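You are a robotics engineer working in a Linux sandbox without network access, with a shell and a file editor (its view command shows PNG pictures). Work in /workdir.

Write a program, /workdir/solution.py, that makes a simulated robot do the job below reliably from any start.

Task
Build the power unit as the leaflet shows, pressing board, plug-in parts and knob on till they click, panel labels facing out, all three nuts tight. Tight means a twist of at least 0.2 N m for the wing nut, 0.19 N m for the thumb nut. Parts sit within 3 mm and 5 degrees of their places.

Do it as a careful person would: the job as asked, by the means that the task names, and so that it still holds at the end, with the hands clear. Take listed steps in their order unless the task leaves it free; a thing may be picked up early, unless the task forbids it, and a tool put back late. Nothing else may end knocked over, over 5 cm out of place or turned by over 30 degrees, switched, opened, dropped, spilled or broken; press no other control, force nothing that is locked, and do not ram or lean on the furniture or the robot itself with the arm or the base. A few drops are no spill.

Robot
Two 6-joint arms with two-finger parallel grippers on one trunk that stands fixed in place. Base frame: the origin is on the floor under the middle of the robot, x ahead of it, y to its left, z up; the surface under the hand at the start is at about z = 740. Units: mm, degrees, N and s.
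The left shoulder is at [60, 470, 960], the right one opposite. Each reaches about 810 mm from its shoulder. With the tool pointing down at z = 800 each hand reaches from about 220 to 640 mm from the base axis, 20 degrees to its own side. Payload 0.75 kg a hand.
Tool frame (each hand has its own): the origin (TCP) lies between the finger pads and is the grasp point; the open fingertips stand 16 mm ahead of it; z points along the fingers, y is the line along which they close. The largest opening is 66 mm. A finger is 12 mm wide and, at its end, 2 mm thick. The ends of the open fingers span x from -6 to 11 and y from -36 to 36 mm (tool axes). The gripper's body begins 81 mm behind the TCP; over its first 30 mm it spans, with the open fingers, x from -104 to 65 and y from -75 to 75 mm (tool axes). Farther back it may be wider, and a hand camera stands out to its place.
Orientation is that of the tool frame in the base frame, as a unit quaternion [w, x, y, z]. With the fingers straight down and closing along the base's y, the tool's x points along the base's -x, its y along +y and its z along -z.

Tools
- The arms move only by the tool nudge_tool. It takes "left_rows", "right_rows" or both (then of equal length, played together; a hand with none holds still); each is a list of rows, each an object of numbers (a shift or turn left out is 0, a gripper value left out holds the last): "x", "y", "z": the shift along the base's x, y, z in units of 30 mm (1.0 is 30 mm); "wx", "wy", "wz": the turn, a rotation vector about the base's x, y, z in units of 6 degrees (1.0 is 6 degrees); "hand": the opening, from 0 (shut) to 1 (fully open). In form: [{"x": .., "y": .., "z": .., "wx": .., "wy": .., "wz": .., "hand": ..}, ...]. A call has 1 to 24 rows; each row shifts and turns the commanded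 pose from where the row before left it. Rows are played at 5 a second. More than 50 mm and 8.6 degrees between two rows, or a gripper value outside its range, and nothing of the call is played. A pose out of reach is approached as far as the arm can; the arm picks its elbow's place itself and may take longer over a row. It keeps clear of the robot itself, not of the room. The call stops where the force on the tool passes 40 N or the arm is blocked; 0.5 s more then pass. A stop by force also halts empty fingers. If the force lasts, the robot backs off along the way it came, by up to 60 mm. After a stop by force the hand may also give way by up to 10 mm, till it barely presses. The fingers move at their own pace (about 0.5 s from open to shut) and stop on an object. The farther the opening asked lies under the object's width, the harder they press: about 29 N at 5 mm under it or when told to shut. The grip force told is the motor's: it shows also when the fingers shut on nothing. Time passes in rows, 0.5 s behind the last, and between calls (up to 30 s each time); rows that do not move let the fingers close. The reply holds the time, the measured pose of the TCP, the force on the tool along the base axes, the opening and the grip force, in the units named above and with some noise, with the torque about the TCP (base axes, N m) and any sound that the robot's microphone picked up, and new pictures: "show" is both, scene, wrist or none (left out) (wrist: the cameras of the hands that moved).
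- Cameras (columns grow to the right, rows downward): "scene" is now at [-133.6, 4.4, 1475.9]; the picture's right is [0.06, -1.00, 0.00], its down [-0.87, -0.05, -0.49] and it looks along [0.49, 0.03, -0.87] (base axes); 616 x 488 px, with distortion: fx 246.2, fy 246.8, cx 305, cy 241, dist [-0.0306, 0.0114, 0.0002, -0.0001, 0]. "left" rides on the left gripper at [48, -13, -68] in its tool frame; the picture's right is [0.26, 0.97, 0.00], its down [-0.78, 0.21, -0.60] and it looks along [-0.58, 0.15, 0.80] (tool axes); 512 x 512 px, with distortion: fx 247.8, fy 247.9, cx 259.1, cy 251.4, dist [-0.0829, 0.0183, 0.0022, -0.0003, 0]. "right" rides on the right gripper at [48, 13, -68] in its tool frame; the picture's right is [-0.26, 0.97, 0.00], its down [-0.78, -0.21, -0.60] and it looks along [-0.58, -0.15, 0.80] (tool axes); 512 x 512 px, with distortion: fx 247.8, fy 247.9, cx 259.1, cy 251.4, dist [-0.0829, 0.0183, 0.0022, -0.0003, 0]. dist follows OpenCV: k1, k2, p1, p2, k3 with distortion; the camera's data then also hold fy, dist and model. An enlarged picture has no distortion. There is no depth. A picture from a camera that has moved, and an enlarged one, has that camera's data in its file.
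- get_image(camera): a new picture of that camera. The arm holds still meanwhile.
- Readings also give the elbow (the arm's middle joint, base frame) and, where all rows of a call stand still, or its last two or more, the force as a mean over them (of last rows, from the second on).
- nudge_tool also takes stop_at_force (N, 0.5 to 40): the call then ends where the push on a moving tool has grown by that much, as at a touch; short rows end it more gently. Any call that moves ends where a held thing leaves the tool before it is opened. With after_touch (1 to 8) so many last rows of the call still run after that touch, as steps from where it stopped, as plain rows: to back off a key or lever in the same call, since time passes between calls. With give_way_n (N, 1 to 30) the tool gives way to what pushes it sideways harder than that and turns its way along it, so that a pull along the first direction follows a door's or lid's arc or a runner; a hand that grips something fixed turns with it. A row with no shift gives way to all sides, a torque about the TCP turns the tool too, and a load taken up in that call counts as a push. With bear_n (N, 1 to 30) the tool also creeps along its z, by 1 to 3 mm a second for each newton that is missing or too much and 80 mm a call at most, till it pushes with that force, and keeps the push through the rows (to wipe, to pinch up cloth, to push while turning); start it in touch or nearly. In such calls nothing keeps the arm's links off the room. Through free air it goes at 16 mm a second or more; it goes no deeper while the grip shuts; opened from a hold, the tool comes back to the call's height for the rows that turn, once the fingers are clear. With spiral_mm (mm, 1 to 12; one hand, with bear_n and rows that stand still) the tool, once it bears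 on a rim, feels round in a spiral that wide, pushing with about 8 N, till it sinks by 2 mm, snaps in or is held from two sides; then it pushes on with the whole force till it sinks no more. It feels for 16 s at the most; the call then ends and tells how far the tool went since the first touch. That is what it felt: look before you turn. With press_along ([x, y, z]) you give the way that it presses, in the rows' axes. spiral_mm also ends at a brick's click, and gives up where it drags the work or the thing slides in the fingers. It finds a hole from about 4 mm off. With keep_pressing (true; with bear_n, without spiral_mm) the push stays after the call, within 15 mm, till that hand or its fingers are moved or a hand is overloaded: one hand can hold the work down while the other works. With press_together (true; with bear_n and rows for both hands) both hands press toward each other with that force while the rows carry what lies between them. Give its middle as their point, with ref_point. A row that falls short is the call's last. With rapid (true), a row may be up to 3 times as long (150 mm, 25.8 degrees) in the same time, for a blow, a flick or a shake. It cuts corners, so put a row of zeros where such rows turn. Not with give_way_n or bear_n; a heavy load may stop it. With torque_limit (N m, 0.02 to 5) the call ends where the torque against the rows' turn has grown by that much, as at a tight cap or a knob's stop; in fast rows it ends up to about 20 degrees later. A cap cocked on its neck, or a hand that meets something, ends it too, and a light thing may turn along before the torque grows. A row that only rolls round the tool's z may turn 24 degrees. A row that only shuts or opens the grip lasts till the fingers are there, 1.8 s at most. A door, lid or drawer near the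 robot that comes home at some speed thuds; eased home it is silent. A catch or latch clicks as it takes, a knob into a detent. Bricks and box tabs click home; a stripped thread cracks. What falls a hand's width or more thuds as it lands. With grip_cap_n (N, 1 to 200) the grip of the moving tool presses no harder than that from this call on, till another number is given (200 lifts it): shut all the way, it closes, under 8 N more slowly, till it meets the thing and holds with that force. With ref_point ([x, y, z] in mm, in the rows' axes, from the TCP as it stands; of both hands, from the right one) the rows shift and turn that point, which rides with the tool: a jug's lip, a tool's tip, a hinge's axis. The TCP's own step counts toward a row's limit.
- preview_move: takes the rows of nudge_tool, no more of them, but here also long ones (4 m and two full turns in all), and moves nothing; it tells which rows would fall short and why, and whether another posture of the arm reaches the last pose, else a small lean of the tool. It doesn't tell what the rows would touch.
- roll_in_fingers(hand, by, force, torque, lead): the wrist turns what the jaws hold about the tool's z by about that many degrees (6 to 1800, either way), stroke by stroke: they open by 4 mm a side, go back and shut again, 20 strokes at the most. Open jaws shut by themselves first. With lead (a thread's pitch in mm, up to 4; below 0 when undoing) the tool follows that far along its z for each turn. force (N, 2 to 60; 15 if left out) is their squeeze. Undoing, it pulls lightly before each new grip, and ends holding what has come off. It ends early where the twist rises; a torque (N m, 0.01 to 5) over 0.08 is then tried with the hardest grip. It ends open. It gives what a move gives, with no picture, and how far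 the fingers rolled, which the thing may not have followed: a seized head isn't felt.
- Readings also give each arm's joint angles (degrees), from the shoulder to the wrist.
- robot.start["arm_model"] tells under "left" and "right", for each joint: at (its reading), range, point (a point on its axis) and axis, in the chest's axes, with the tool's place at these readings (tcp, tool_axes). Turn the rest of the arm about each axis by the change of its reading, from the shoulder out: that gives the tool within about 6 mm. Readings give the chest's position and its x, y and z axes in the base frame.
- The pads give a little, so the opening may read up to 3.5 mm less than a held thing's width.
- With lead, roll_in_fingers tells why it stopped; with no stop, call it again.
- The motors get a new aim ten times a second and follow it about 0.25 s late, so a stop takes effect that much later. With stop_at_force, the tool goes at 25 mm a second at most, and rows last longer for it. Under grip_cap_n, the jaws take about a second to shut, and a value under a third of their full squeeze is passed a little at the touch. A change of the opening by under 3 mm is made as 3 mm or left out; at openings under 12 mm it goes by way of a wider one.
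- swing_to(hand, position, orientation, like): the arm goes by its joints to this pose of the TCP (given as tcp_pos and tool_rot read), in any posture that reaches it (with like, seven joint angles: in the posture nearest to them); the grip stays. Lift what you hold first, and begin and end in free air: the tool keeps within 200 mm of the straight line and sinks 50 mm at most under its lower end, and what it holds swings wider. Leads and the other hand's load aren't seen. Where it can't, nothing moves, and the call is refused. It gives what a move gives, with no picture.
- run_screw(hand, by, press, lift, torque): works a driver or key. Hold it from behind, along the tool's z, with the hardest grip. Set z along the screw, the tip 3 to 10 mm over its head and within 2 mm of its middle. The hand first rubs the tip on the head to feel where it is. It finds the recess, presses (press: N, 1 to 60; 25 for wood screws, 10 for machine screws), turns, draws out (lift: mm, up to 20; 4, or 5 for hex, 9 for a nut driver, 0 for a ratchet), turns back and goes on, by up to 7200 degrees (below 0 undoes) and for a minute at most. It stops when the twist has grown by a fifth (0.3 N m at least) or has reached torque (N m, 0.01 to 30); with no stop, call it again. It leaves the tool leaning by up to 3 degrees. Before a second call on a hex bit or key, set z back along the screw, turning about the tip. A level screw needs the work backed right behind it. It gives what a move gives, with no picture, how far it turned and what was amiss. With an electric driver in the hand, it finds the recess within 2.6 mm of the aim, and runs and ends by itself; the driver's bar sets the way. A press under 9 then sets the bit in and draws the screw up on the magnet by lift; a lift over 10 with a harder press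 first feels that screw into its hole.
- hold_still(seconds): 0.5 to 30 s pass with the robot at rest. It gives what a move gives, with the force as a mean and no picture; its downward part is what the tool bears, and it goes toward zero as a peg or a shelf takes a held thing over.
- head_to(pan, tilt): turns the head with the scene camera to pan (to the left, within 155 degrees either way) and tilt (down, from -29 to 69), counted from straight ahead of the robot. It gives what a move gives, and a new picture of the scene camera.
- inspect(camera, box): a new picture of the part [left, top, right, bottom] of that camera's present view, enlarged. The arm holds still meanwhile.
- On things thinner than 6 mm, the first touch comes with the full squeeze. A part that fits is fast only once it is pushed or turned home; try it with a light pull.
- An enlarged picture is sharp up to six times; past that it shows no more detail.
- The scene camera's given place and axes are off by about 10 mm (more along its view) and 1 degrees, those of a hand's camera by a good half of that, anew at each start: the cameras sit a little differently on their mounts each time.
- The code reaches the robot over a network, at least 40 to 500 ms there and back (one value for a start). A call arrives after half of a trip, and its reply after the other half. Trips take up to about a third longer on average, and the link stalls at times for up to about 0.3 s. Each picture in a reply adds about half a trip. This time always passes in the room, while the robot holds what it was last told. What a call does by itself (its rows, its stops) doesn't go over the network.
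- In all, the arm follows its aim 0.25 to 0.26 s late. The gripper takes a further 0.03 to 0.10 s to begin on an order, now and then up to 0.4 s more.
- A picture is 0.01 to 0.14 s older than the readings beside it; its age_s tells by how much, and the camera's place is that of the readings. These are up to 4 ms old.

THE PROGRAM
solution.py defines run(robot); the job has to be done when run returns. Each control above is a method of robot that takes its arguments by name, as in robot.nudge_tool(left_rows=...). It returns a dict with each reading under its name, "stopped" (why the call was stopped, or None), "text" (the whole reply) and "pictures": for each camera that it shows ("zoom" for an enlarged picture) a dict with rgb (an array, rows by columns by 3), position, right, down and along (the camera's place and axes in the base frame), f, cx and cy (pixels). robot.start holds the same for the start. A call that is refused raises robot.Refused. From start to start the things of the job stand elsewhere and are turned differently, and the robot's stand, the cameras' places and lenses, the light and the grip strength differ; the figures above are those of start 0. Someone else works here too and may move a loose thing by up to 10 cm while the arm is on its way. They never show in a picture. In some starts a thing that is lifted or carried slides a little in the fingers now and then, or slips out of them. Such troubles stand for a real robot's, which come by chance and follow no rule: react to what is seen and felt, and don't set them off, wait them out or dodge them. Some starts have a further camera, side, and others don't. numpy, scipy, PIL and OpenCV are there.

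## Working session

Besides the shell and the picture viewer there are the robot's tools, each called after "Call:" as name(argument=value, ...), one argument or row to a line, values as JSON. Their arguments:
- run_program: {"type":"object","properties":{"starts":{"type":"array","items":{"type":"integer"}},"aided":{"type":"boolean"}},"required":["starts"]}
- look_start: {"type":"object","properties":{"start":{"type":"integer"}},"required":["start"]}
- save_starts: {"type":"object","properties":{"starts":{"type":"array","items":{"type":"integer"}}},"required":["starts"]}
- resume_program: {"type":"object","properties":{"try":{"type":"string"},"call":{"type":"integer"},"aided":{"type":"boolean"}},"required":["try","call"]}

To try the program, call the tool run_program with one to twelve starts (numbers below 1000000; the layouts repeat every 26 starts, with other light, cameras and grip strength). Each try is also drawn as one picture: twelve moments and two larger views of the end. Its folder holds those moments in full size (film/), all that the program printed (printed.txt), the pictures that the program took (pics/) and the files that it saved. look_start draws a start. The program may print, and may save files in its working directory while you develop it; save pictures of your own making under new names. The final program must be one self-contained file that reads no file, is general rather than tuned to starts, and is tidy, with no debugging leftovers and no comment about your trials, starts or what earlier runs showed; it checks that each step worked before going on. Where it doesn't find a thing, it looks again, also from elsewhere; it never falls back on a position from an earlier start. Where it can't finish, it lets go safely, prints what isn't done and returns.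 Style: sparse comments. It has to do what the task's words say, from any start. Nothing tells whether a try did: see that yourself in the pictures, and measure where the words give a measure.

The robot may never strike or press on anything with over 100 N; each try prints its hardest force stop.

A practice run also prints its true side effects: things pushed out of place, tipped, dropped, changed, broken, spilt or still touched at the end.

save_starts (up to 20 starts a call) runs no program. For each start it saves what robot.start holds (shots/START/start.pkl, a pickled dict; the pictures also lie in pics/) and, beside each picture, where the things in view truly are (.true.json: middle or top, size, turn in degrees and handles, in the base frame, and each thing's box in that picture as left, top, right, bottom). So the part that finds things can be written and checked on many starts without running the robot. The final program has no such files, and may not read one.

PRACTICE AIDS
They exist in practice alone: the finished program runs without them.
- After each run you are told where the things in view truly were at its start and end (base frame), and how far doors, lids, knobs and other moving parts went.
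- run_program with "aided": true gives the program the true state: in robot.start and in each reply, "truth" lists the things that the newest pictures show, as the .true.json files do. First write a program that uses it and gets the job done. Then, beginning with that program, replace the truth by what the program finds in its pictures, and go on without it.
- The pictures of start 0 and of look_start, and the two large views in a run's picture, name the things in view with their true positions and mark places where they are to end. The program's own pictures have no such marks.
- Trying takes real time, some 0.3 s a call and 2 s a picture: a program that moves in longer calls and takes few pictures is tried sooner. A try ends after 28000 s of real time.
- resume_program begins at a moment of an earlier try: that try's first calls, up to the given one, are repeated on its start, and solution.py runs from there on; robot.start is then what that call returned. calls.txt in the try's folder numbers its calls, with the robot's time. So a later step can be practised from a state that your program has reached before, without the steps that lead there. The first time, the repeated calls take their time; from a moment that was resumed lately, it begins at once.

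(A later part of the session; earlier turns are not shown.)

```bash
cd /workdir && cat src/h_find.py src/i_things.py
```

```text
# ---------------------------------------------------------------- finding things by their colours

def likeness_table():
    """For each colour code, how much it looks like each colour of the palette in any shade."""
    look = (np.indices((32, 32, 32)).reshape(3, -1).T * 8 + 3.5) @ OPPONENT.T
    tint, own = look[:, None, 1:] / (look[:, None, :1] + 0.12), LOOKS[:, 1:] / (LOOKS[:, :1] + 0.12)
    strength = norm(own, axis=1)
    paler = ((tint - own) * unit(own)).sum(2)
    aside = norm(tint - own - paler[..., None] * unit(own), axis=2)
    shade = np.log((look[:, :1] + 0.1) / (LOOKS[:, 0] + 0.1))
    off = ((paler / (0.15 + 0.2 * np.maximum(strength - 0.4, 0))) ** 2 + (aside / (0.14 + 0.03 * strength)) ** 2
           + (np.maximum(abs(shade + 0.17) - 0.38, 0) / 0.15) ** 2)
    return np.float32(np.vstack([1 / (1 + (off / 2.5) ** 2), np.zeros(len(LOOKS))]))


LIKENESS = likeness_table()
HIDDEN = len(LIKENESS) - 1


def colour_codes(view):
    """The picture's colours, balanced by the blue of the bench, with the fingers hidden."""
    if view.codes is None:
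        r, g, b = sample = np.float32(view.rgb[::4, ::4]).reshape(-1, 3).T + 1
        blue = (abs((b - r) / (b + r) - 0.25) < 0.12) & (abs(g - 0.45 * r - 0.55 * b) < 0.06 * g) & (g > 60)
        if blue.mean() > 0.06:
            view.arm.balance = np.float32(PALETTE["bench"] / np.median(sample[:, blue], 1))
        level = np.uint16(np.minimum(cv2.GaussianBlur(view.rgb, (0, 0), 0.6) * view.arm.balance, 255)) >> 3
        view.codes = np.where(finger_mask(view), level @ np.uint16([1024, 32, 1]), np.uint16(HIDDEN))
    return view.codes


def codes_at(view, codes, points):
    pixels = view.project(points)
    u, v = np.moveaxis(np.clip(np.rint(pixels), 0, view.size - 1).astype(int), -1, 0)
    return np.where(view.inside(pixels, 1), codes[v, u], HIDDEN)


def pixels_on(view, shape, T, count, margin=0.0):
    corners = view.project(apply(T, shape.corners))
    low, high = (np.clip(c, 0, view.size - 1) for c in (corners.min(0) - margin, corners.max(0) + margin))
    step = max(1, int(np.sqrt(np.prod(high - low) / count)))
    return np.mgrid[int(low[0]):int(high[0]) + 1:step, int(low[1]):int(high[1]) + 1:step].reshape(2, -1).T


def agreement(views, shape, T, others=()):
    """The share of the shape's pixels that have its colours."""
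    good, total = 0.0, 10.0
    for view in views:
        pixels = pixels_on(view, shape, T, 500)
        _, colour, _, who = cast([(shape, T), *others], view.pose[:3, 3], view.rays(pixels))
        codes = colour_codes(view)[pixels[:, 1], pixels[:, 0]]
        shown = (who == 0) & (codes != HIDDEN)
        good, total = good + LIKENESS[codes[shown], colour[shown]].sum(), total + shown.sum()
    return good / total


def evidence(view, shape, poses, others):
    """For each of several like poses, the area (sq mm) in which colours and edges speak for it alone."""
    pixels = pixels_on(view, shape, poses[0], 9000, 4)
    scale, codes = view.scale(apply(poses[0], shape.middle)), colour_codes(view)[pixels[:, 1], pixels[:, 0]]
    colours = np.array([cast([(shape, T), *others], view.pose[:3, 3], view.rays(pixels))[1] for T in poses])
    telling = (colours != colours[0]).any(0)
    area = LIKENESS[codes[telling], colours[:, telling]].sum(1) * np.ptp(pixels, axis=0).prod() / len(pixels) / scale ** 2
    lines = [Outline(view, shape, T, [*others, *view.hand], 5000) for T in poses]
    places = [line.place(T)[0] for line, T in zip(lines, poses)]
    edges = np.zeros(len(poses))
    for k, (line, T) in enumerate(zip(lines, poses)):
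        own = np.max([KDTree(other).query(places[k])[0] for other in places], 0) > max(0.6 * scale, 2.5)
        error, strength, _ = line.match(T, 4, 1, 3)
        edges[k] = (line.weight * own) @ (strength / (1 + (error / 2.5) ** 4) - 0.4) * 2.5 / scale
    log("evidence", area, edges)  #D
    return area + edges


def rests(shape, sides):
    """The poses in which the shape lies on z = 0 with one of these sides (x, y, z; X, Y, Z opposite) up."""
    poses, faces = [], ConvexHull(shape.corners).equations
    for side in sides:
        up = np.eye(3)["xyz".index(side.lower())] * (1 if side.islower() else -1)
        face = faces[np.argmax((faces[:, :3] @ up) / (faces[:, :3] @ shape.middle + faces[:, 3]))]
        T = np.eye(4)
        if side != "z":
            T[:3, :3] = Rotation.align_vectors(UP, -face[:3])[0].as_matrix()
            T[:3, 3] = -np.r_[apply(T, shape.middle)[:2], apply(T, shape.corners)[:, 2].min()]
        poses.append(T)
    return poses


def disk(radius):
    return cv2.getStructuringElement(cv2.MORPH_ELLIPSE, (2 * radius + 1,) * 2)


def grown(mask, cells):
    return (cv2.dilate if cells > 0 else cv2.erode)(np.uint8(mask), disk(abs(cells))) > 0


class Finder:
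    """Searches a set of views for things that lie on the bench."""

    CELLS = np.moveaxis(np.mgrid[140:900:4, -700:1000:4], 0, -1).astype(float)

    def __init__(self, views):
        self.views, self.known, self.sweeps = views, [], {}
        self.codes = [colour_codes(view).copy() for view in views]
        self.random = np.random.default_rng(0)
        share, seen = self.sweep(0, LIKENESS[:, COLOUR["bench"]])
        self.bare = (share > 0.45) & (seen > 0.3)

    def bench(self):
        """The cells of the bench, and those of them that large things cover or hide."""
        _, labels, stats, _ = cv2.connectedComponentsWithStats(cv2.morphologyEx(np.uint8(self.bare), cv2.MORPH_OPEN, disk(2)))
        open_top, top = np.uint8(labels == 1 + stats[1:, 4].argmax()), np.zeros(labels.shape, np.uint8)
        cv2.fillConvexPoly(top, cv2.convexHull(cv2.findNonZero(open_top)), 1)
        return top > 0, open_top > 0

    def covered(self):
        """The cells under the things that are explained."""
        eye = np.array([500, 150, 1e5])
        points = np.c_[self.CELLS.reshape(-1, 2), np.full(self.CELLS.size // 2, BENCH)]
        return cast(self.known, eye, unit(points - eye))[3].reshape(self.bare.shape) >= 0

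    def sweep(self, z, table):
        """For each cell of the plane z over the bench, the mean of the table over the views that show it."""
        if z not in self.sweeps:
            points, layers = np.dstack([self.CELLS, np.full(self.CELLS.shape[:2], BENCH + z)]).reshape(-1, 3), []
            for view in self.views:
                pixels, to = view.project(points), points - view.pose[:3, 3]
                cells = np.flatnonzero(view.inside(pixels, 1) & (-to[:, 2] > 0.45 * norm(to, axis=1)))
                weight = np.minimum(-to[cells, 2] / norm(to[cells], axis=1) ** 2 * 400, 1.5)
                layers.append((cells, np.int32(np.rint(pixels[cells]) @ (1, view.size[0])), np.float32(weight)))
            self.sweeps[z] = layers
        total, seen = np.zeros((2, self.CELLS.size // 2), np.float32)
        for codes, (cells, pixels, weight) in zip(self.codes, self.sweeps[z]):
            codes = codes.ravel()[pixels]
            total[cells] += weight * table[codes]
            seen[cells] += weight * (codes != HIDDEN)
        return (total / (seen + 0.3)).reshape(self.CELLS.shape[:2]), seen.reshape(self.CELLS.shape[:2])

    def explain(self, shape, T, wholly=False):
        """Hides the pixels that this thing accounts for."""
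        self.known.append((shape, T))
        for view, codes in zip(self.views, self.codes):
            v, u = np.mgrid[1.5:view.size[1]:4, 1.5:view.size[0]:4]
            _, colour, _, who = cast([(shape, T)], view.pose[:3, 3], view.rays(np.c_[u.ravel(), v.ravel()]))
            for c in np.unique(colour[who == 0]):
                area = cv2.dilate(np.uint8((who == 0) & (colour == c)).reshape(u.shape), np.ones((3, 3)))
                area = cv2.resize(area, tuple(view.size), interpolation=cv2.INTER_NEAREST) > 0
                codes[area] = np.where(wholly | (LIKENESS[codes[area], c] > 0.15), HIDDEN, codes[area])

    def best_views(self, shape, T, count):
        points = apply(T, shape.middle + np.vstack([np.eye(3), -np.eye(3)]) * (shape.high - shape.low) * 0.35)
        worth = [np.mean(codes_at(view, codes, points) != HIDDEN) ** 2 * view.scale(points.mean(0))
                 for view, codes in zip(self.views, self.codes)]
        return [i for i in np.argsort(worth)[:-count - 1:-1] if worth[i] > 0.25 * max(worth)]

    def peaks(self, shape, points, colours, area, count):
        shares = np.bincount(colours, minlength=len(LOOKS)) / len(colours)
        share = self.sweep(int(np.clip(round(np.median(points[:, 2]) / 8), 0, 10)) * 8,
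                           (LIKENESS * np.sqrt(shares / shares.max())).max(1))[0] * area
        size = np.sqrt(points[:, :2].std(0).prod()) / 4
        heat = cv2.GaussianBlur(share, (0, 0), size) - 0.7 * cv2.GaussianBlur(share, (0, 0), 2.5 * size)
        least = max(0.4 * heat.max(), 0.03)
        while count and heat.max() > least:
            peak = self.CELLS.reshape(-1, 2)[heat.argmax()]
            heat[norm(self.CELLS - peak, axis=2) < 1.2 * shape.radius] = 0
            count -= 1
            yield peak

    def lay(self, shape, rest, surface, peak):
        """The place and turn near the peak in which the surface's colours are matched best."""
        points, normals, colours = surface
        middle = np.r_[points[:, :2].mean(0), 0]
        chosen = self.best_views(shape, shift(np.r_[peak, BENCH] - middle) @ rest, 7)
        weights = np.bincount(colours)[colours] ** -0.3
        wide = np.array([0.2 * shape.radius + 2] * 2 + [0.4])
        tries = np.c_[peak + wide[:2] * self.random.normal(size=(300, 2)) * 0.6, np.linspace(0, 2 * np.pi, 300)]
        for narrow in (0.5, 0.3, 0.15, 0.07, 0):
            R = Rotation.from_rotvec(tries[:, 2:] * UP).as_matrix().transpose(0, 2, 1)
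            world = (points - middle) @ R + np.c_[tries[:, :2], np.full(len(R), BENCH)][:, None]
            good, total = 0.0, 0.2 * weights.sum()
            for i in chosen:
                codes = codes_at(self.views[i], self.codes[i], world)
                facing = weights * (((normals @ R) * (self.views[i].pose[:3, 3] - world)).sum(2) > 20)
                good += (LIKENESS[codes, colours] * facing).sum(1)
                total += (np.where(codes == HIDDEN, 0.15, 1) * facing).sum(1)
            score = good / total + np.zeros(len(tries))
            best = tries[np.argsort(-score)[:12]]
            tries = np.repeat(best, 10, 0) + narrow * wide * self.random.normal(size=(120, 3))
            tries[::10] = best
        return score.max(), shift(*best[0, :2], BENCH) @ rz(best[0, 2]) @ shift(-middle) @ rest

    def surface(self, shape, rest):
        found = []
        for a in np.arange(5) * 72 * DEG + 0.3:
            eye = 1000 * np.array([np.cos(a), np.sin(a), 1.3])
            rays = unit(apply(rest, self.random.uniform(shape.low - 3, shape.high + 3, (45, 3))) - eye)
            depth, colour, normal, who = cast([(shape, rest)], eye, rays)
            found.append((eye + rays[who == 0] * depth[who == 0, None], normal[who == 0], colour[who == 0]))
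        return [np.concatenate(x) for x in zip(*found)]

    def find(self, shape, lying, area):
        """Fits of the shape in different cells of the area, the best first."""
        laid, found = [], []
        for rest in lying:
            surface = self.surface(shape, rest)
            laid += [self.lay(shape, rest, surface, peak) for peak in self.peaks(shape, surface[0], surface[2], area, 5)]
        laid.sort(key=lambda x: -x[0])
        fits = [self.refine(shape, T) for score, T in laid[:3 + len(lying)] if score > 0.7 * laid[0][0]]
        fits.sort(key=lambda f: -f.score)
        if fits and shape.radius > 70:
            for change in (rz(np.pi), *[shift(x, 0, 0) for x in (-20, 20, -45, 45)], rz(np.pi)):
                other = self.refine(shape, fits[0].pose @ about(shape.middle, change))
                fits[0] = max(fits[0], other, key=lambda f: f.score)
        for f in fits:
            if all(norm(apply(f.pose, shape.middle) - apply(g.pose, shape.middle)) > 15 for g in found):
                found.append(f)
        return found

    def refine(self, shape, T):
        views = [self.views[i] for i in self.best_views(shape, T, 4)]
        f = fit(views, shape, T, spread(15, 1.5, 0.3, 20), self.known, catch=3 + shape.radius / 15, count=250)
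        f.score = float(np.sqrt(f.score * agreement(views, shape, f.pose, self.known)))
        return f


def find_leaflet(views, matches):
    """The leaflet's pose, from the leaning plane on which most of the matched features lie."""
    T, (i, j) = np.array([view.pose for view in views]), matches[:, :2].T.astype(int)
    a, b = np.einsum("nij,nj->ni", T[i, :3, :3], matches[:, 2:5]), np.einsum("nij,nj->ni", T[j, :3, :3], matches[:, 5:])
    base, normal = T[j, :3, 3] - T[i, :3, 3], np.cross(a, b)
    points = T[i, :3, 3] + a * ((np.cross(base, b) * normal).sum(1) / (norm(normal, axis=1) ** 2 + 1e-9))[:, None]
    points = points[(abs((unit(normal) * base).sum(1)) < 1.5) & (norm(normal, axis=1) > 0.15)
                    & (abs(points - (700, 150, BENCH + 180)) < (300, 600, 160)).all(1)] - BENCH * UP
    best = []
    for yaw in np.arange(-45, 45, 0.5) * DEG:
        p = apply(rz(-yaw), points)
        p[:, 0] -= p[:, 2] / np.tan(LEAFLET_LEAN)
        near = abs(p[:, None, 0] - p[:, 0]) < 3
        if near.sum(1).max(initial=0) > len(best):
            best, facing = p[near[near.sum(1).argmax()]], yaw
    if len(best) > 30:
        return rz(facing) @ shift(best[:, 0].mean(), np.percentile(best[:, 1], (1, 99)).mean(), BENCH)


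# ---------------------------------------------------------------- how parts are gripped, and where they go

PAD = np.array([3.7, 0.0, 14.0])
YAWS = 24
ANY_TURN = np.array([rz(2 * np.pi * k / YAWS) for k in range(YAWS)])
DECISIVE = 20.0


def hand_points(fine):
    """Points on the shut hand's underside in tool axes, and how far each moves per mm of opening."""
    points = []
    for side, d in product((-1, 1), (0, 3, 6, 10, 14, 19, 25, 32, 40, 49, 59, 70) if fine else (0, 18, 40, 65)):
        gap = 5.5 if fine else 20
        xs = np.linspace(-1.3 - 0.364 * d, 8.7 + 0.218 * d + 8 * (d > 55), 2 + int((10 + 0.6 * d) / gap))
        ys = np.linspace(1.65 + 0.377 * d, 0.1 * d, 1 + int(0.28 * d / gap + 0.5))
        points += [(x, side * y, TIP - d, side / 2) for x in xs for y in ys]
    for x0, x1, half, z in ((-24, 24, 82, -75), (40, 58, 22, -68), (65, 66, 25, -81), (-110, -40, 25, -88), (-112, -110, 25, -135),
                            (-30, 30, 30, -140), (-30, 30, 30, -210)):
        points += [(x, y, z, 0) for x in np.linspace(x0, x1, 1 + round((x1 - x0) / 22))
                   for y in np.linspace(-half, half, 1 + round(half / 11))]
    points = np.array(points)
    return points[:, :3], points[:, 3:] * (0, 1, 0)


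HAND_POINTS = {fine: hand_points(fine) for fine in (False, True)}


def hand_at(width, fine=False):
    points, motion = HAND_POINTS[fine]
    return points + np.asarray(width)[..., None, None] * motion


class Kind:
    """A sort of part. A pinch is the closing axis, the width there and the point between the pads.
    `same` and `alike` count the turns about z that leave the part as it is, or nearly so."""

    def __init__(self, name, pinches, same=1, alike=1, lying="z", fallen="", most=140):
        self.name, self.shape, self.round = name, SHAPES[name], same == YAWS
        self.same, self.twins = ANY_TURN[::YAWS // same], ANY_TURN[::YAWS // alike]
        self.prior = spread(6, 1.5, 0.7, 12) if lying else spread(1.5, 0.3, 0.12, 2)
        self.lying, self.rests = rests(self.shape, lying), rests(self.shape, lying + fallen)
        grasps = []
        for (axis, width, point), flip, lean in product(pinches, (0, 180)[:1 + same % 2], range(-180, 180, 10)):
            frame = {"x": rz(90 * DEG), "y": np.eye(4), "z": rx(90 * DEG)}[axis]
            G = shift(point) @ frame @ rz(flip * DEG) @ ry(lean * DEG) @ DOWN @ shift(-PAD)
            if (axis == "z" or abs(lean) <= most) and self.shape.distance(apply(G, hand_at(width + 3, True))).min() > 0.3:
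                grasps.append((G, width))
        self.grasps, self.widths = np.array([g[0] for g in grasps]), np.array([g[1] for g in grasps])
        low, high = self.shape.low, self.shape.high
        xs, ys = (np.linspace(low[k], high[k], 2 + int((high[k] - low[k]) / 18)) for k in (0, 1))
        self.hull = np.array(list(product(xs, ys, (low[2], high[2])[:1 + (self.shape.radius < 50)])))
        self.top = np.r_[pinches[0][2][:2] if pinches else (0, 0), high[2]]
        if self.round:
            self.hull[:, :2] *= np.minimum(1, high[0] / (norm(self.hull[:, :2], axis=1, keepdims=True) + 1e-9))

    def lookalikes(self, pose):
        """Other ways in which the part could lie on this spot."""
        middle, floor = apply(pose, self.shape.middle), apply(pose, self.shape.corners)[:, 2].min()
        for rest in self.rests:
            axis = np.argmin(abs(rest[2, :3]))
            first = heading(pose[:, np.argmin(abs(pose[2, :3]))]) - heading(rest[:, axis])
            for T in ANY_TURN[:YAWS // len(self.same) if abs(rest[2, 2]) > 0.9 else YAWS:2]:
                yield shift(*middle[:2], floor) @ T @ rz(first) @ rest


KINDS = {kind.name: kind for kind in (
    Kind("chassis", []),
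    Kind("stud", [("y", 6, (0, 0, 6.5))], same=YAWS, most=40),
    Kind("rack", []),
    Kind("fuse holder", []),
    Kind("lid", [("y", 13, (0, 0, 21))], most=40),
    Kind("board", [("x", 22, (-4.7, 2, 16)), ("y", 22, (-4.7, 2, 14))], most=50),
    Kind("front panel", [("y", 2, (0, 0, 49))], alike=2, lying="", most=30),
    Kind("rear panel", [("y", 2, (0, 0, 49))], alike=2, lying="", most=30),
    Kind("fuse", [("y", 14, (0, 0, 7))], same=2, most=40),
    Kind("transformer", [("y", 54, (0, 0, 18))], same=YAWS, fallen="x"),
    Kind("seat", [("y", 20, (0, 0, 9.5))], same=YAWS, most=50),
    Kind("relay", [("x", 20, (0, 0, 20)), ("y", 28, (0, 0, 20)), ("z", 32, (0, 0, 16))], alike=2, lying="zxy"),
    Kind("capacitor", [("x", 23.5, (0, 0, 29)), ("y", 23.5, (0, 0, 29)), ("z", 43, (0, 0, 21.5))],
         alike=4, lying="zx"),
    Kind("terminal block", [("x", 40, (0, 0, 16)), ("y", 14, (0, 0, 16)), ("z", 24, (0, 0, 12))],
         alike=2, lying="zy", fallen="xZ"),
    Kind("knob", [("y", 24, (0, 0, 9))], same=YAWS, fallen="x"),
    Kind("choke", [("x", 25, (0, 0, 14)), ("y", 25, (0, 0, 14))], alike=2, fallen="xy"),
    Kind("thumb nut", [("y", 25.5, (0, 0, 7))], same=YAWS, most=50),
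    Kind("disc", [("y", 46, (0, 0, 6))], same=YAWS, most=50),
    Kind("fan", [("x", 15, (0, 0, 38)), ("y", 50, (0, 0, 38))], alike=2, fallen="x"),
    Kind("heat sink", [("x", 50, (0, 0, 21)), ("y", 30, (0, 0, 21))], same=2, fallen="xy"),
    Kind("wing nut", [("x", 34, (0, 0, 10))], same=2, most=50))}


class Site:
    """A part's place on its host. The part meets the host `entry` mm above it, and has found its way in
    when less than `snug` mm are left. It comes down from a little aside (`shy`) if a wall is near.
    Beyond `reach` from the shoulder, the unit is drawn nearer first."""

    def __init__(self, part, host, place, entry, snug=3.5, clicks=False, torque=0.0, shy=(0, 0, 0), reach=620):
        self.part, self.host, self.pose, self.entry, self.snug = part, host, shift(place), entry, snug
        self.clicks, self.torque, self.shy, self.reach = clicks, torque, shy, reach


STEPS = [
    Site("seat", "chassis", (-80, 34, 6), 53, reach=655),
    Site("board", "chassis", (40, 0, 11), 9, 5, clicks=True, shy=(-8, 0, 0), reach=655),
    Site("transformer", "chassis", (-80, 34, 9), 12, reach=655),
    Site("disc", "chassis", (-80, 34, 39), 20, reach=655),
    Site("wing nut", "chassis", (-80, 34, 48), 11, 7.5, torque=0.2, reach=582),
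    Site("choke", "board", (-48, -38, 2), 6, clicks=True),
    Site("capacitor", "board", (-50, 2, 2), 6, clicks=True),
    Site("capacitor", "board", (-50, 40, 2), 6, clicks=True),
    Site("heat sink", "board", (34, 40, 2), 6, clicks=True),
    Site("relay", "board", (-6, -42, 2), 6, clicks=True),
    Site("fuse", "board", (43, -8, 7), 11, 5.9, clicks=True),
    Site("fuse", "board", (43, -40, 7), 11, 5.9, clicks=True),
    Site("terminal block", "chassis", (70, -98, 6), 6, clicks=True),
    Site("fan", "chassis", (-80, -40, 6), 16),
    Site("front panel", "chassis", (0, -75, 6), 62, 8, reach=595),
    Site("rear panel", "chassis", (0, 75, 6), 62, 8, reach=595),
    Site("lid", "chassis", (0, 0, 68), 15),
    Site("knob", "lid", (70, -48, 4), 12.5, clicks=True),
    Site("thumb nut", "chassis", (-126, 0, 70), 13, 9.5, torque=0.19, reach=578),
    Site("thumb nut", "chassis", (126, 0, 70), 13, 9.5, torque=0.19, reach=578)]


class Thing:
    """A thing in the room; once built in, it rides on its host."""

    def __init__(self, name, pose):
        self.name, self.kind, self.shape = name, KINDS[name], SHAPES[name]
        self.host, self.local, self.lost, self.fallen = None, pose, False, False
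        self.votes = np.zeros(len(self.kind.twins))

    @property
    def pose(self):
        return self.host.pose @ self.local if self.host else self.local

    @pose.setter
    def pose(self, T):
        if self.host:
            self.host.pose = T @ inv(self.local)
        else:
            self.local = T

    @property
    def middle(self):
        return apply(self.pose, self.shape.middle)

    @property
    def as_it_lies(self):
        """Its resting pose, in a list, unless that is upright."""
        return [T for T in (rest @ twin for rest, twin in product(self.kind.rests[1:], self.kind.twins))
                if T[2, :3] @ self.pose[2, :3] > 0.9][:1]

    @property
    def told(self):
        """Whether it is known which way round it is."""
        return (self.votes[0] - self.votes[1:] >= DECISIVE).all()

    def vote(self, votes):
        votes = self.votes + votes
        self.pose, votes = self.pose @ self.kind.twins[votes.argmax()], np.roll(votes, -votes.argmax())
        self.votes = votes - votes[1:].max()


class Load:
    """A thing in a hand: its pose in tool axes, once the fingers have centred it."""

    def __init__(self, arm, thing, grasp, width):
        self.arm, self.thing, self.width, self.score = arm, thing, width, 0.0
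        T = inv(arm.tool) @ thing.pose
        pad, closing = apply(T @ grasp, PAD), (T @ grasp)[:3, 1]
        square = turn(unit(np.cross(closing, (0, 1, 0))) * np.arccos(min(closing[1], 1)))
        self.pose = self.taken = shift(0, -pad[1], 0) @ about(pad, square) @ T

    @property
    def held(self):
        return self.arm.width > 0.35 * self.width - 0.5

    @property
    def hull(self):
        return apply(self.pose, self.thing.kind.hull)

    def height_over(self, place):
        return (self.arm.tool @ self.pose - place)[2, 3]
```

```bash
cd /workdir && cat src/j_plan.py
```

```text
# ---------------------------------------------------------------- planning

ROBOT = Shape([block(0, 160, -700, 1000, 0, 145, "grey")])
LEAFLET_STAIRS = Shape([block(x, 220, -222, 222, 0, (x + 6) * np.tan(LEAFLET_LEAN), "white") for x in range(-4, 150, 6)])


def within_reach(cells, reach):
    return np.min([norm(cells - shoulder[:2], axis=-1) for shoulder in SHOULDERS.values()], 0) < reach


class Relief:
    """Heights over the bench in cells of 1 mm, widened by 10 mm and, for fine checks, by 2 mm."""

    CORNER = np.array([0, -750, BENCH])

    def __init__(self, bodies):
        self.maps = np.zeros((2, 1800, 1050), np.uint8)
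        solids = [apply(T, np.vstack([s.bottom, s.top])) - self.CORNER for shape, T in bodies for s in shape.solids]
        for p in sorted(solids, key=lambda p: p[:, 2].max()):
            outline, height = cv2.convexHull(np.int32(p[:, :2] * 8)), int(np.clip(p[:, 2].max() + 0.8, 1, 255))
            for layer, margin in zip(self.maps, (10, 2)):
                cv2.fillConvexPoly(layer, outline, height, shift=3)
                cv2.polylines(layer, [outline], True, height, 2 * margin, shift=3)

    def height(self, points, fine=False):
        x, y = np.moveaxis(np.clip(points[..., :2] - self.CORNER[:2] + 0.5, 0, (1049, 1799)).astype(int), -1, 0)
        height = self.maps[np.int8(fine), y, x]
        return np.where(height == 255, 1000.0, height)

    def lift(self, points, fine=False):
        """How far the points have to rise to be clear."""
        return (BENCH + self.height(points, fine) - points[..., 2]).max(-1)

    def pinch(self, tools, widths, fine=False):
        """The same for the hand; its body is given more room than its fingers."""
        points = hand_at(widths, fine)
        body = HAND_POINTS[fine][1][:, 1] == 0
        return self.lift(posed(tools, points) - np.where(body, 7, 1)[:, None] * UP, fine & ~body)


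def grasp_costs(arms, relief, poses, grasps, widths, tight, askew=0.15):
    """The cost of holding a part at each pose, with each arm, by each grasp."""
    table = np.full((len(poses), len(arms), len(grasps)), np.inf, np.float32)
    up = poses[:, 2, :3] @ grasps[:, :3, :3]
    pairs = np.argwhere((abs(up[..., 1]) < askew) & (up[..., 2] < -np.cos(48 * DEG + askew / 2)))
    for k in range(0, len(pairs), 1500):
        g, p = pairs[k:k + 1500].T
        tools = poses[p] @ grasps[g]
        cost = np.array([arm.kin.strain(tools) for arm in arms]).T
        near = np.isfinite(cost).any(1)
        g, p, tools, cost = g[near], p[near], tools[near], cost[near]
        extra = np.where(relief.pinch(tools, widths[g] + 6) > 0, np.inf, 0)
        if tight:
            i = np.flatnonzero(extra)
            for room, price in ((5, 0.3), (10, 0.1)):
                extra[i[relief.pinch(tools[i], widths[g[i]] + room, True) < 0]] = price
        tilt = np.arccos(np.clip(-tools[:, 2, 2], -1, 1))
        table[p, :, g] = cost + (extra + 0.3 * tilt + 1.2 * tilt ** 2 + 5 * tools[:, 2, 1] ** 2)[:, None]
    return table


def cells_of(points):
    x, y = np.moveaxis(np.rint((points[..., :2] - Finder.CELLS[0, 0]) / 4).astype(int), -1, 0)
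    return np.clip(x, 0, Finder.CELLS.shape[0] - 1), np.clip(y, 0, Finder.CELLS.shape[1] - 1)


def room_in(free):
    """Each cell's distance from the nearest one that is not free."""
    return 4 * cv2.distanceTransform(np.uint8(free), cv2.DIST_L2, 5)


def meets(footprints, things):
    """Whether each of the things is in the way of each set of points."""
    return np.array([norm((footprints - thing.middle)[..., :2], axis=-1).min(-1) < thing.shape.radius + 12
                     for thing in things]).reshape(len(things), *footprints.shape[:-2])


def dragged(pose, stud, way, length):
    """The unit's poses as it is pulled along by a stud, about every 10 mm."""
    poses, steps, gyration = [pose], int(abs(length) / 10.01) + 1, 110
    for _ in range(steps):
        lever = np.cross(UP, poses[-1][:3, :3] @ stud) / gyration
        slip = way - lever * (lever @ way) / (1 + lever @ lever)
        poses.append(moved(poses[-1], length / steps * np.r_[slip, 0, 0, lever @ slip / gyration]))
    return np.array(poses)


Pick = namedtuple("Pick", "cost arm approach grasp width")
Pull = namedtuple("Pull", "arm tool move blockers footprint")


class Route:
    """The cheapest ways for a part to its goal, with stops on the bench to change hand or grip."""

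    def __init__(self, arms, kind, relief, goals):
        self.arms, self.kind, self.relief, self.goals = arms, kind, relief, goals
        self.stops, self.worth = np.zeros((0, len(kind.same), 4, 4)), np.zeros(0)
        self.ahead = 3 * self.costs(goals, kind.grasps, kind.widths, True).min(0, initial=np.inf)

    def costs(self, *how):
        return grasp_costs(self.arms, self.relief, *how)

    def add_stops(self, free, rests, near, crowd=()):
        """Lets the part be set down in the free cells, rather near these points and away from the crowd.
        With no goal, it stays there."""
        kind, cells = self.kind, Finder.CELLS
        room = room_in(free & (self.relief.height(cells, True) == 0))
        turned = np.array([rz(2 * np.pi * k / YAWS) @ rest for rest in rests
                           for k in range(YAWS // len(kind.same) if abs(rest[2, 2]) > 0.9 else YAWS)])
        detour = sum(norm(cells - point[:2], axis=2) ** 2 for point in near) ** 0.5
        merit = np.minimum(room, kind.shape.radius + 35) - 0.06 * detour
        between = np.clip(700 - np.max([norm(cells - at[:2], axis=2) for at in SHOULDERS.values()], 0), 0, 110)
        merit[(room < np.sort(kind.shape.high - kind.shape.low)[1] / 2 + 7) | ~within_reach(cells, 620)] = -np.inf
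        stops, prices = [], []
        for bonus in cycle((between, 0)):
            if merit.max() == -np.inf or len(stops) >= 30 * len(turned):
                break
            spot = np.unravel_index((merit + bonus).argmax(), merit.shape)
            merit[norm(cells - cells[spot], axis=2) < (20 if kind.shape.radius > 70 else 45)] = -np.inf
            poses = shift(*cells[spot], BENCH) @ turned
            gaps, crowding = room[cells_of(posed(poses, kind.hull))].min(1), meets(posed(poses, kind.hull), crowd).sum(0)
            stops += list(poses[gaps > 7])
            prices += list(0.8 + 4 / gaps[gaps > 7] + 1.5 * crowding[gaps > 7] + detour[spot] / 3000)
        self.stops = np.reshape(stops, (-1, 1, 4, 4)) @ kind.same
        table = self.costs(self.stops.reshape(-1, 4, 4), kind.grasps, kind.widths, False)
        table = table.reshape(*self.stops.shape[:2], *table.shape[1:]).min(1)
        onward = self.ahead if len(self.goals) else 0
        for _ in range(5):
            self.worth = prices + (table + onward).min((1, 2))
            np.minimum(self.ahead, (table + self.worth[:, None, None]).min(0, initial=np.inf), out=self.ahead)

    def pick(self, pose):
        """The best way to begin from this pose. At a pinch, the fingers meet the part askew and turn it."""
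        kind, best = self.kind, Pick(np.inf, None, None, None, 0)
        for a in np.array([0, 12, -12, 24, -24, 33, -33]) * DEG:
            if best.cost > self.ahead.min() + 2 + 4 * abs(a):
                turned = about(apply(pose, kind.shape.middle), rz(a)) @ pose
                across = kind.widths / np.cos(a) + 16 * np.tan(abs(a))
                total = (self.costs(turned @ kind.same, kind.grasps, across, True, 0.45) + self.ahead
                         + np.where(across < 61, 4 * abs(a), np.inf))
                s, arm, g = np.unravel_index(total.argmin(), total.shape)
                grasp = kind.same[s] @ kind.grasps[g]
                if total.min() < best.cost:
                    best = Pick(total.min(), self.arms[arm], inv(pose) @ turned @ grasp, grasp, kind.widths[g])
        return best

    def put(self, arm, grasp, width):
        """The cost of the best pose for the part held so, that pose, and whether it is the goal."""
        a, held = self.arms.index(arm), (grasp[None], np.array([width]))
        stops = self.stops.reshape(-1, 4, 4)
        total = np.r_[3 * self.costs(self.goals, *held, True, 0.3)[:, a, 0],
                      self.costs(stops, *held, False, 0.4)[:, a, 0] + np.repeat(self.worth, len(self.kind.same)), np.inf]
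        best = total.argmin()
        return total[best], np.concatenate([self.goals, stops, [np.eye(4)]])[best], best < len(self.goals)
```

```bash
cd /workdir && cat src/k_world.py
```

```text
# ---------------------------------------------------------------- what is where

LOOKOUTS = {
    "left": [(-55, 5, 95, 0, 85, -65), (-25, 15, 85, -5, 100, -15), (-30, 20, 85, 10, 55, -35),
             (-60, 50, 45, 20, 100, -120), (-5, 5, 120, -60, 45, -100), (20, 10, 90, -5, 60, -145),
             (30, -5, 95, 0, 65, -140), (10, 20, 100, -10, 90, 5), (15, 15, 80, 5, 105, 25),
             (10, -5, 120, 30, 60, 85), (5, 15, 90, 25, 75, 115), (-30, 10, 110, 45, 55, 130),
             (-50, 0, 125, 50, 35, 60), (-55, 45, 50, 25, 80, 90)],
    "right": [(25, 20, 80, 10, 95, 40), (55, 5, 90, 10, 70, 135), (35, 10, 115, 40, 50, 115),
              (-15, 5, 115, 50, 55, 65), (45, 20, 70, -15, 105, -90), (55, 45, 55, -30, 75, -75),
              (50, 20, 95, -40, 40, -90), (50, 35, 60, -30, 70, -150), (45, 5, 115, -35, 60, -160),
              (30, 15, 80, -15, 65, -155), (25, 10, 90, -35, 65, -150)]}
STOCK = {"rack": [("front panel", shift(0, -20, 4)), ("rear panel", shift(0, 20, 4))],
         "fuse holder": [("fuse", shift(0, -18, 8)), ("fuse", shift(0, 18, 8))]}
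LANDMARKS = ["lid", "board", "chassis", "seat"]
SUNDRIES = ["rack", "fuse holder", "transformer", "relay", "capacitor", "capacitor", "terminal block", "knob",
            "choke", "thumb nut", "thumb nut", "disc", "fan", "heat sink", "wing nut"]
STUDS = [shift(-126, 0, 70), shift(126, 0, 70)]
UNIT_OUTLINE = np.vstack([np.linspace((*a, 0), (*b, 0), 24) for corners in (rect(268, 164), rect(64, 28, 70, -96))
                          for a, b in zip(corners, np.roll(corners, 1, 0))])


def joined(bodies):
    return Shape([s.at(T) for shape, T in bodies for s in shape.solids])


def level(T):
    return shift(*T[:2, 3], BENCH) @ rz(heading(T[:, 0]))


class World:
    """What is where, as far as the hand cameras have shown it."""

    def __init__(self, arms):
        self.arms, self.things, self.leaflet, self.free = arms, [], None, None

    def named(self, name):
        return next(thing for thing in self.things if thing.name == name)

    def bodies(self, *without):
        return [(thing.shape, thing.pose) for thing in self.things if thing not in without]

    def relief(self, *without):
        room = [(ROBOT, shift(0, 0, BENCH))] + ([] if self.leaflet is None else [(LEAFLET_STAIRS, self.leaflet)])
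        return Relief(room + self.bodies(*without))

    def look_around(self, change=0):
        views = []
        for arm in self.arms:
            for k, q in enumerate(LOOKOUTS[arm.side]):
                arm.swing(np.add(q, change) * DEG, (66, 66, 45, 66, 20)[k % 5])
                views.append(arm.picture())
            arm.swing(PARK)
        return views

    def finder(self, views, *without):
        finder = Finder(views)
        if self.leaflet is not None:
            finder.explain(SHAPES["leaflet"], self.leaflet, wholly=True)
        for body in self.bodies(*without):
            finder.explain(*body)
        return finder

    def learn(self, views):
        """Finds the arms' errors."""
        for arm in self.arms:
            find_mount(arm, [view for view in views if view.arm is arm])
        matches = match_features([view.arm.locate(view) for view in views])
        calibrate(self.arms, views, matches, (8, 6, 4, 3, 2, 1, 0.5, 0.3, 0.2, 0.15, 0.15))
        self.leaflet, self.things = find_leaflet(views, matches), []
        self.recognise(views, LANDMARKS)
        sightings = [sightings_of(views, thing.shape, thing.pose, self.bodies(thing)) for thing in self.things]
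        calibrate(self.arms, views, matches, (0.2, 0.15, 0.15, 0.15), sightings)
        self.leaflet, self.things = find_leaflet(views, matches), []

    def recognise(self, views, names):
        """Adds the named things that the views show, and returns the names of the others."""
        finder, missing = self.finder(views), []
        top, open_top = finder.bench()
        for name in names:
            stock = STOCK.get(name, [])
            shape = joined([(SHAPES[part], T) for part, T in [(name, np.eye(4)), *stock]])
            covered = finder.covered()
            area = grown(top, -2) & ~grown(covered, 2) if name == "wing nut" else grown(top, 1) & ~covered
            if shape.radius < 50:
                bulky = grown(grown(~grown(open_top | covered, 1) & ~(finder.bare & grown(open_top, 4)), -9), 13)
                area &= ~bulky | (finder.CELLS[..., 0] < 550)
            fits = finder.find(shape, KINDS[name].lying, area & within_reach(finder.CELLS, 740))
            note(name[:5] + " " + "/".join("%.0f" % (100 * f.score) for f in fits[:2]))  #D
            if fits and fits[0].score > 0.5:
                finder.explain(shape, fits[0].pose)
                self.things += [Thing(name, fits[0].pose), *[Thing(part, fits[0].pose @ T) for part, T in stock]]
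            else:
                missing.append(name)
            for view in views:
                view.blurred = {}
        self.free = top & (finder.bare | grown(finder.covered(), 5))
        return missing

    def survey(self):
        for arm in reversed(self.arms):
            arm.swing(PARK)
        views = []
        for change in (0, (6, -3, 0, 0, 0, 15), (-6, -3, 0, 0, 0, -10)):
            views = views[::2] + self.look_around(change)
            self.learn(views)
            missing = self.recognise(views, LANDMARKS + SUNDRIES)
            if not missing:
                return
        raise Trouble("not found: " + ", ".join(missing))

    def make_way(self, arm):
        """Parks the other arm."""
        for other in self.arms:
            if other is not arm and not other.parked:
                other.travel(other.kin.tool(PARK), self.relief())

    def face(self, point, distance, direction, arms):
        """Takes a camera to where it has the point in free view, from about that direction."""
        relief, options = self.relief(), []
        turns = np.array([rz(yaw * DEG) @ ry(lean * DEG) @ DOWN for yaw in range(0, 360, 15) for lean in range(-30, 30, 10)])
        for arm, far in product(arms, (1, 1.4, 2)):
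            tools = shift(point) @ turns @ shift(-apply(arm.kin.eye, far * distance * unit(np.array([0, -0.25, 1]))))
            cost = (arm.kin.strain(tools) + 4 * (1 - unit((tools @ arm.kin.eye)[:, :3, 3] - point) @ unit(direction))
                    + 0.6 * far + 0.1 * abs(arm.kin.rough_joints(tools) - arm.q).max(1))
            cost[relief.pinch(tools, OPENING) > -25] = np.inf
            options.append((cost.min(), arm, tools[cost.argmin()]))
        cost, arm, T = min(options, key=lambda option: option[0])
        if not np.isfinite(cost):
            raise Trouble("no camera gets there")
        self.make_way(arm)
        arm.travel(T, relief, OPENING)
        return arm

    def directions(self, point, count):
        """Directions to look from, the first from the nearest shoulder."""
        first = heading(min(SHOULDERS.values(), key=lambda shoulder: norm(shoulder - point)) - point)
        return [np.array([np.cos(a), np.sin(a), 1.3]) for a in first + np.array([0, 100, -100, 180, 50, -50])[:count] * DEG]

    def sides(self, thing):
        """The same for a thing; a panel is looked at from its label first."""
        if "panel" not in thing.name:
            return self.directions(thing.middle, 5)
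        label = thing.pose[:3, 1] * (1 if "rear" in thing.name else -1)
        return [label + 1.3 * UP, 1.3 * UP - label]

    def sight(self, arm, thing, prior, search, *or_at):
        """Looks closely at a thing; True, and its pose is renewed, if it is about where it should be."""
        view, others = arm.close_view(apply(thing.pose, thing.shape.corners), search + 5), self.bodies(thing)
        f = max((fit(view, thing.shape, T, prior, others, reach) for T in (thing.pose, *or_at) for reach in (search, 0)),
                key=lambda f: f.score)
        if thing.shape.radius < 50 and (f.score < 0.6 or not thing.told):
            tries = [fit(view, thing.shape, T, prior, others, 5, count=200) for T in thing.kind.lookalikes(f.pose)]
            for rough in sorted(tries, key=lambda f: -f.score)[:3]:
                other = fit(view, thing.shape, rough.pose, prior, others)
                if other.score > f.score + 0.04:
                    f, thing.votes = other, 0 * thing.votes
        colours = agreement([view], thing.shape, f.pose, others)
        log("sight", thing.name, f.score, colours, f.count, offset(thing.pose, f.pose) * U)  #D
        snap(view, [(thing.shape, f.pose)], others, thing.name)  #D
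        if f.score < 0.42 or f.score * colours < 0.2:
            return False
        thing.pose = f.pose
        if not thing.told:
            thing.vote(evidence(view, thing.shape, [f.pose @ twin for twin in thing.kind.twins], others))
            log("votes", thing.votes)  #D
        return True

    def tell_apart(self, thing):
        """Looks at a thing from several sides, till it is clear which way round it is."""
        for direction in self.sides(thing):
            if thing.told:
                break
            arm = self.face(thing.middle, 140 + thing.shape.radius, direction, self.arms)
            if not self.sight(arm, thing, thing.kind.prior, 10):
                return False
        thing.votes[0] = max(thing.votes[0], DECISIVE)
        return True

    def sight_held(self, load):
        """Renews a thing's place in the fingers."""
        arm, thing = load.arm, load.thing
        view = arm.close_view(apply(arm.tool @ load.pose, thing.shape.corners), 9)
        T, pad, others = view.tool @ load.pose, apply(view.tool, PAD), self.bodies(thing)
        lever = np.eye(6)
        lever[:3, 3:] = -skew(pad - T[:3, 3])
        root = np.kron(np.eye(2), view.tool[:3, :3].T) @ lever / np.array([[1.5, 0.3, 1, DEG, 4 * DEG, DEG]]).T
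        prior = root.T @ root
        f = fit(view, thing.shape, view.tool @ load.taken, prior * (1 if len(thing.kind.rests) else 9), others, start=T)
        if f.score < max(0.9 * load.score, 0.5):
            for swing in np.array([0, -12, 12, -28, 28]) * DEG:
                other = fit(view, thing.shape, about(pad, turn(swing * view.tool[:3, 1])) @ T, prior / 4, others, search=9)
                if other.score > f.score + 0.05:
                    f, load.taken = other, inv(view.tool) @ other.pose
        log("held", f.score, f.count, offset(load.pose, inv(view.tool) @ f.pose) * U, arm.width)  #D
        snap(view, [(thing.shape, f.pose)], others, "held")  #D
        if f.score > 0.35:
            load.pose, load.score = inv(view.tool) @ f.pose, f.score
        thing.pose = arm.tool @ load.pose
        return f.score > 0.35

    def sight_unit(self, arm, search=0.0):
        """Renews the unit's pose as this camera sees it; False if too little of it is seen where it should be."""
        chassis, view = self.named("chassis"), arm.picture()
        frame = [thing for thing in self.things if thing is chassis or thing.host and thing.name in ("board", "lid")]
        shape, others = joined([(thing.shape, inv(chassis.pose) @ thing.pose) for thing in frame]), self.bodies(*frame)
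        prior, yaws = (spread(12, 2, 0.4, 6), (0, -3, 3, -6, 6)) if search > 10 else (spread(2, 2, 0.4, 0.7), [0])
        starts = [about(apply(arm.tool, PAD), rz(yaw * DEG)) @ chassis.pose for yaw in yaws]
        f = max((fit(view, shape, level(T), prior, others, reach, 2.5, start=T) for T, reach in product(starts, {0, search})),
                key=lambda f: f.score)
        log("unit", f.score, f.count, offset(chassis.pose, f.pose) * U)  #D
        snap(view, [(shape, f.pose)], others, "unit")  #D
        if f.score > 0.45 and f.count > 60:
            chassis.pose = f.pose
            return True
        return False

    def search(self, thing):
        """Finds a thing again that is not where it was: nearby first, then anywhere."""
        chassis, last, views = self.named("chassis"), thing.middle, []
        whole = [other for other in self.things if other is thing or thing is chassis and other.host]
        shape = joined([(other.shape, inv(thing.pose) @ other.pose) for other in whole])
        directions, last[2] = self.directions(last, 6), BENCH + 10
        for looks, reach in ((directions[:3], 150), (directions[3:], 250), ([], 2000)):
            for direction in looks:
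                views.append(self.face(last, 270 + shape.radius, direction, self.arms).picture())
            if not looks:
                self.make_way(None)
                views += self.look_around()
            finder = self.finder(views, *whole)
            near = norm(finder.CELLS - last[:2], axis=2) < reach
            fits = finder.find(shape, thing.kind.rests, near & grown(self.free, -1) & ~finder.covered())
            heights = self.relief(*whole).height(finder.CELLS, True)
            for floor in (6, 13, 70) if thing.fallen and not (fits and fits[0].score > 0.66) else ():
                area = near & grown(grown(heights == floor, -1), 8)
                fits += finder.find(shape, [raised(rest, floor) for rest in thing.kind.rests], area)
            log("search", thing.name, [(round(f.score, 2), apply(f.pose, shape.middle).round()) for f in fits])  #D
            best = max(fits, key=lambda f: f.score, default=None)
            if best and best.score > 0.52:
                thing.pose, thing.votes, thing.lost = best.pose, 0 * thing.votes, False
                return
        raise Trouble(f"the {thing.name} is not to be found")

    def loose(self, *without):
        """The small parts that lie on the bench."""
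        return [thing for thing in self.things
                if not thing.host and thing.shape.radius < 45 and thing.name != "fuse" and thing not in without]

    def route(self, thing, site, crowd=()):
        kind, goal = thing.kind, self.named(site.host).pose @ site.pose
        route = Route(self.arms, kind, self.relief(thing, *crowd), goal @ (ANY_TURN if site.torque else kind.same))
        if len(kind.rests):
            route.add_stops(self.free, [np.eye(4), *thing.as_it_lies], [thing.middle, goal[:3, 3]], crowd)
        return route

    def route_aside(self, thing, footprint):
        route, taken = Route(self.arms, thing.kind, self.relief(thing), np.zeros((0, 4, 4))), np.zeros_like(self.free)
        taken[cells_of(footprint)] = True
        route.add_stops(self.free & ~grown(taken, 8), thing.as_it_lies or [np.eye(4)], [thing.middle])
        return route

    def blockers(self, thing, site):
        """The parts that leave this one no route, and the ground that it needs."""
        crowd, poses = self.loose(thing), [thing.pose]
        route = self.route(thing, site, crowd)
        while len(poses) < 5:
            pick = route.pick(poses[-1])
            if pick.arm is None:
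                raise Trouble(f"the {thing.name} or its place is out of reach")
            _, pose, there = route.put(pick.arm, pick.grasp, pick.width)
            if there:
                break
            poses.append(pose)
        ground = posed(np.array(poses), thing.kind.hull)
        blockers = list(compress(crowd, meets(ground[1:], crowd).any(1)))
        return blockers or sorted(crowd, key=lambda other: norm(other.middle - thing.middle))[:1], ground

    def overreach(self, poses, sites):
        """By how far the sites are out of easy reach, with the unit at each of the poses."""
        chassis, excess = self.named("chassis"), []
        for site in sites:
            place = next((step.pose for step in STEPS if step.part == site.host), np.eye(4)) @ site.pose
            part, shoulders = self.named(site.part), list(SHOULDERS.values())
            if part.shape.radius > 110:
                shoulders = [min(shoulders, key=lambda shoulder: norm(shoulder - part.middle))]
            excess.append(np.min([norm((poses @ place)[..., :2, 3] - at[:2], axis=-1) for at in shoulders], 0) - site.reach)
        return np.array(excess)

    def plan_pull(self, sites):
        """The pull on a stud that does most to bring the sites within reach, above all the first."""
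        chassis, crowd, options = self.named("chassis"), self.loose(), []
        fixed = self.relief(chassis, *crowd, *[thing for thing in self.things if thing.host])
        room = room_in(self.free & (fixed.height(Finder.CELLS, True) == 0))
        weights = np.array([10] + [1.5 if site.torque else 0.4 for site in sites[1:]])
        for stud, way in product(STUDS, ANY_TURN[:, :3, 0]):
            poses = dragged(level(chassis.pose), stud[:3, 3], way, 180)
            ground = posed(poses, UNIT_OUTLINE)
            gaps, met = room[cells_of(ground)].min(1), np.maximum.accumulate(meets(ground, crowd), axis=1)
            met &= np.array([[gaps_to[1:].min() < gaps_to[0] + 1] for gaps_to in
                             (norm((ground - thing.middle)[..., :2], axis=-1).min(1) for thing in crowd)], bool).reshape(-1, 1)
            want = weights @ np.maximum(self.overreach(poses, sites) + 25, 0)
            cost = want + 50 * met.sum(0) + 3 * np.arange(len(poses))
            clear = np.minimum.accumulate(gaps) >= min(14, gaps[0] - 1)
            options += [(cost[k], stud, 10 * k * way, met[:, k], ground[:k + 1]) for k in np.flatnonzero(clear & (want < want[0] - 50))]
        kind, relief = KINDS["stud"], self.relief()
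        grasps = (kind.same[:, None] @ kind.grasps).reshape(-1, 4, 4)
        holds = grasp_costs(self.arms, relief, chassis.pose @ STUDS, grasps, np.full(len(grasps), 16), True)
        for _, stud, move, met, ground in sorted(options, key=lambda option: option[0]):
            tools = chassis.pose @ stud @ grasps
            cost = holds[int(stud is STUDS[1])] + [arm.kin.strain(shift(move) @ tools) for arm in self.arms]
            a, g = np.unravel_index(cost.argmin(), cost.shape)
            if cost.min() < 2.5:
                return Pull(self.arms[a], tools[g], move, list(compress(crowd, met)), ground)
        return None
```

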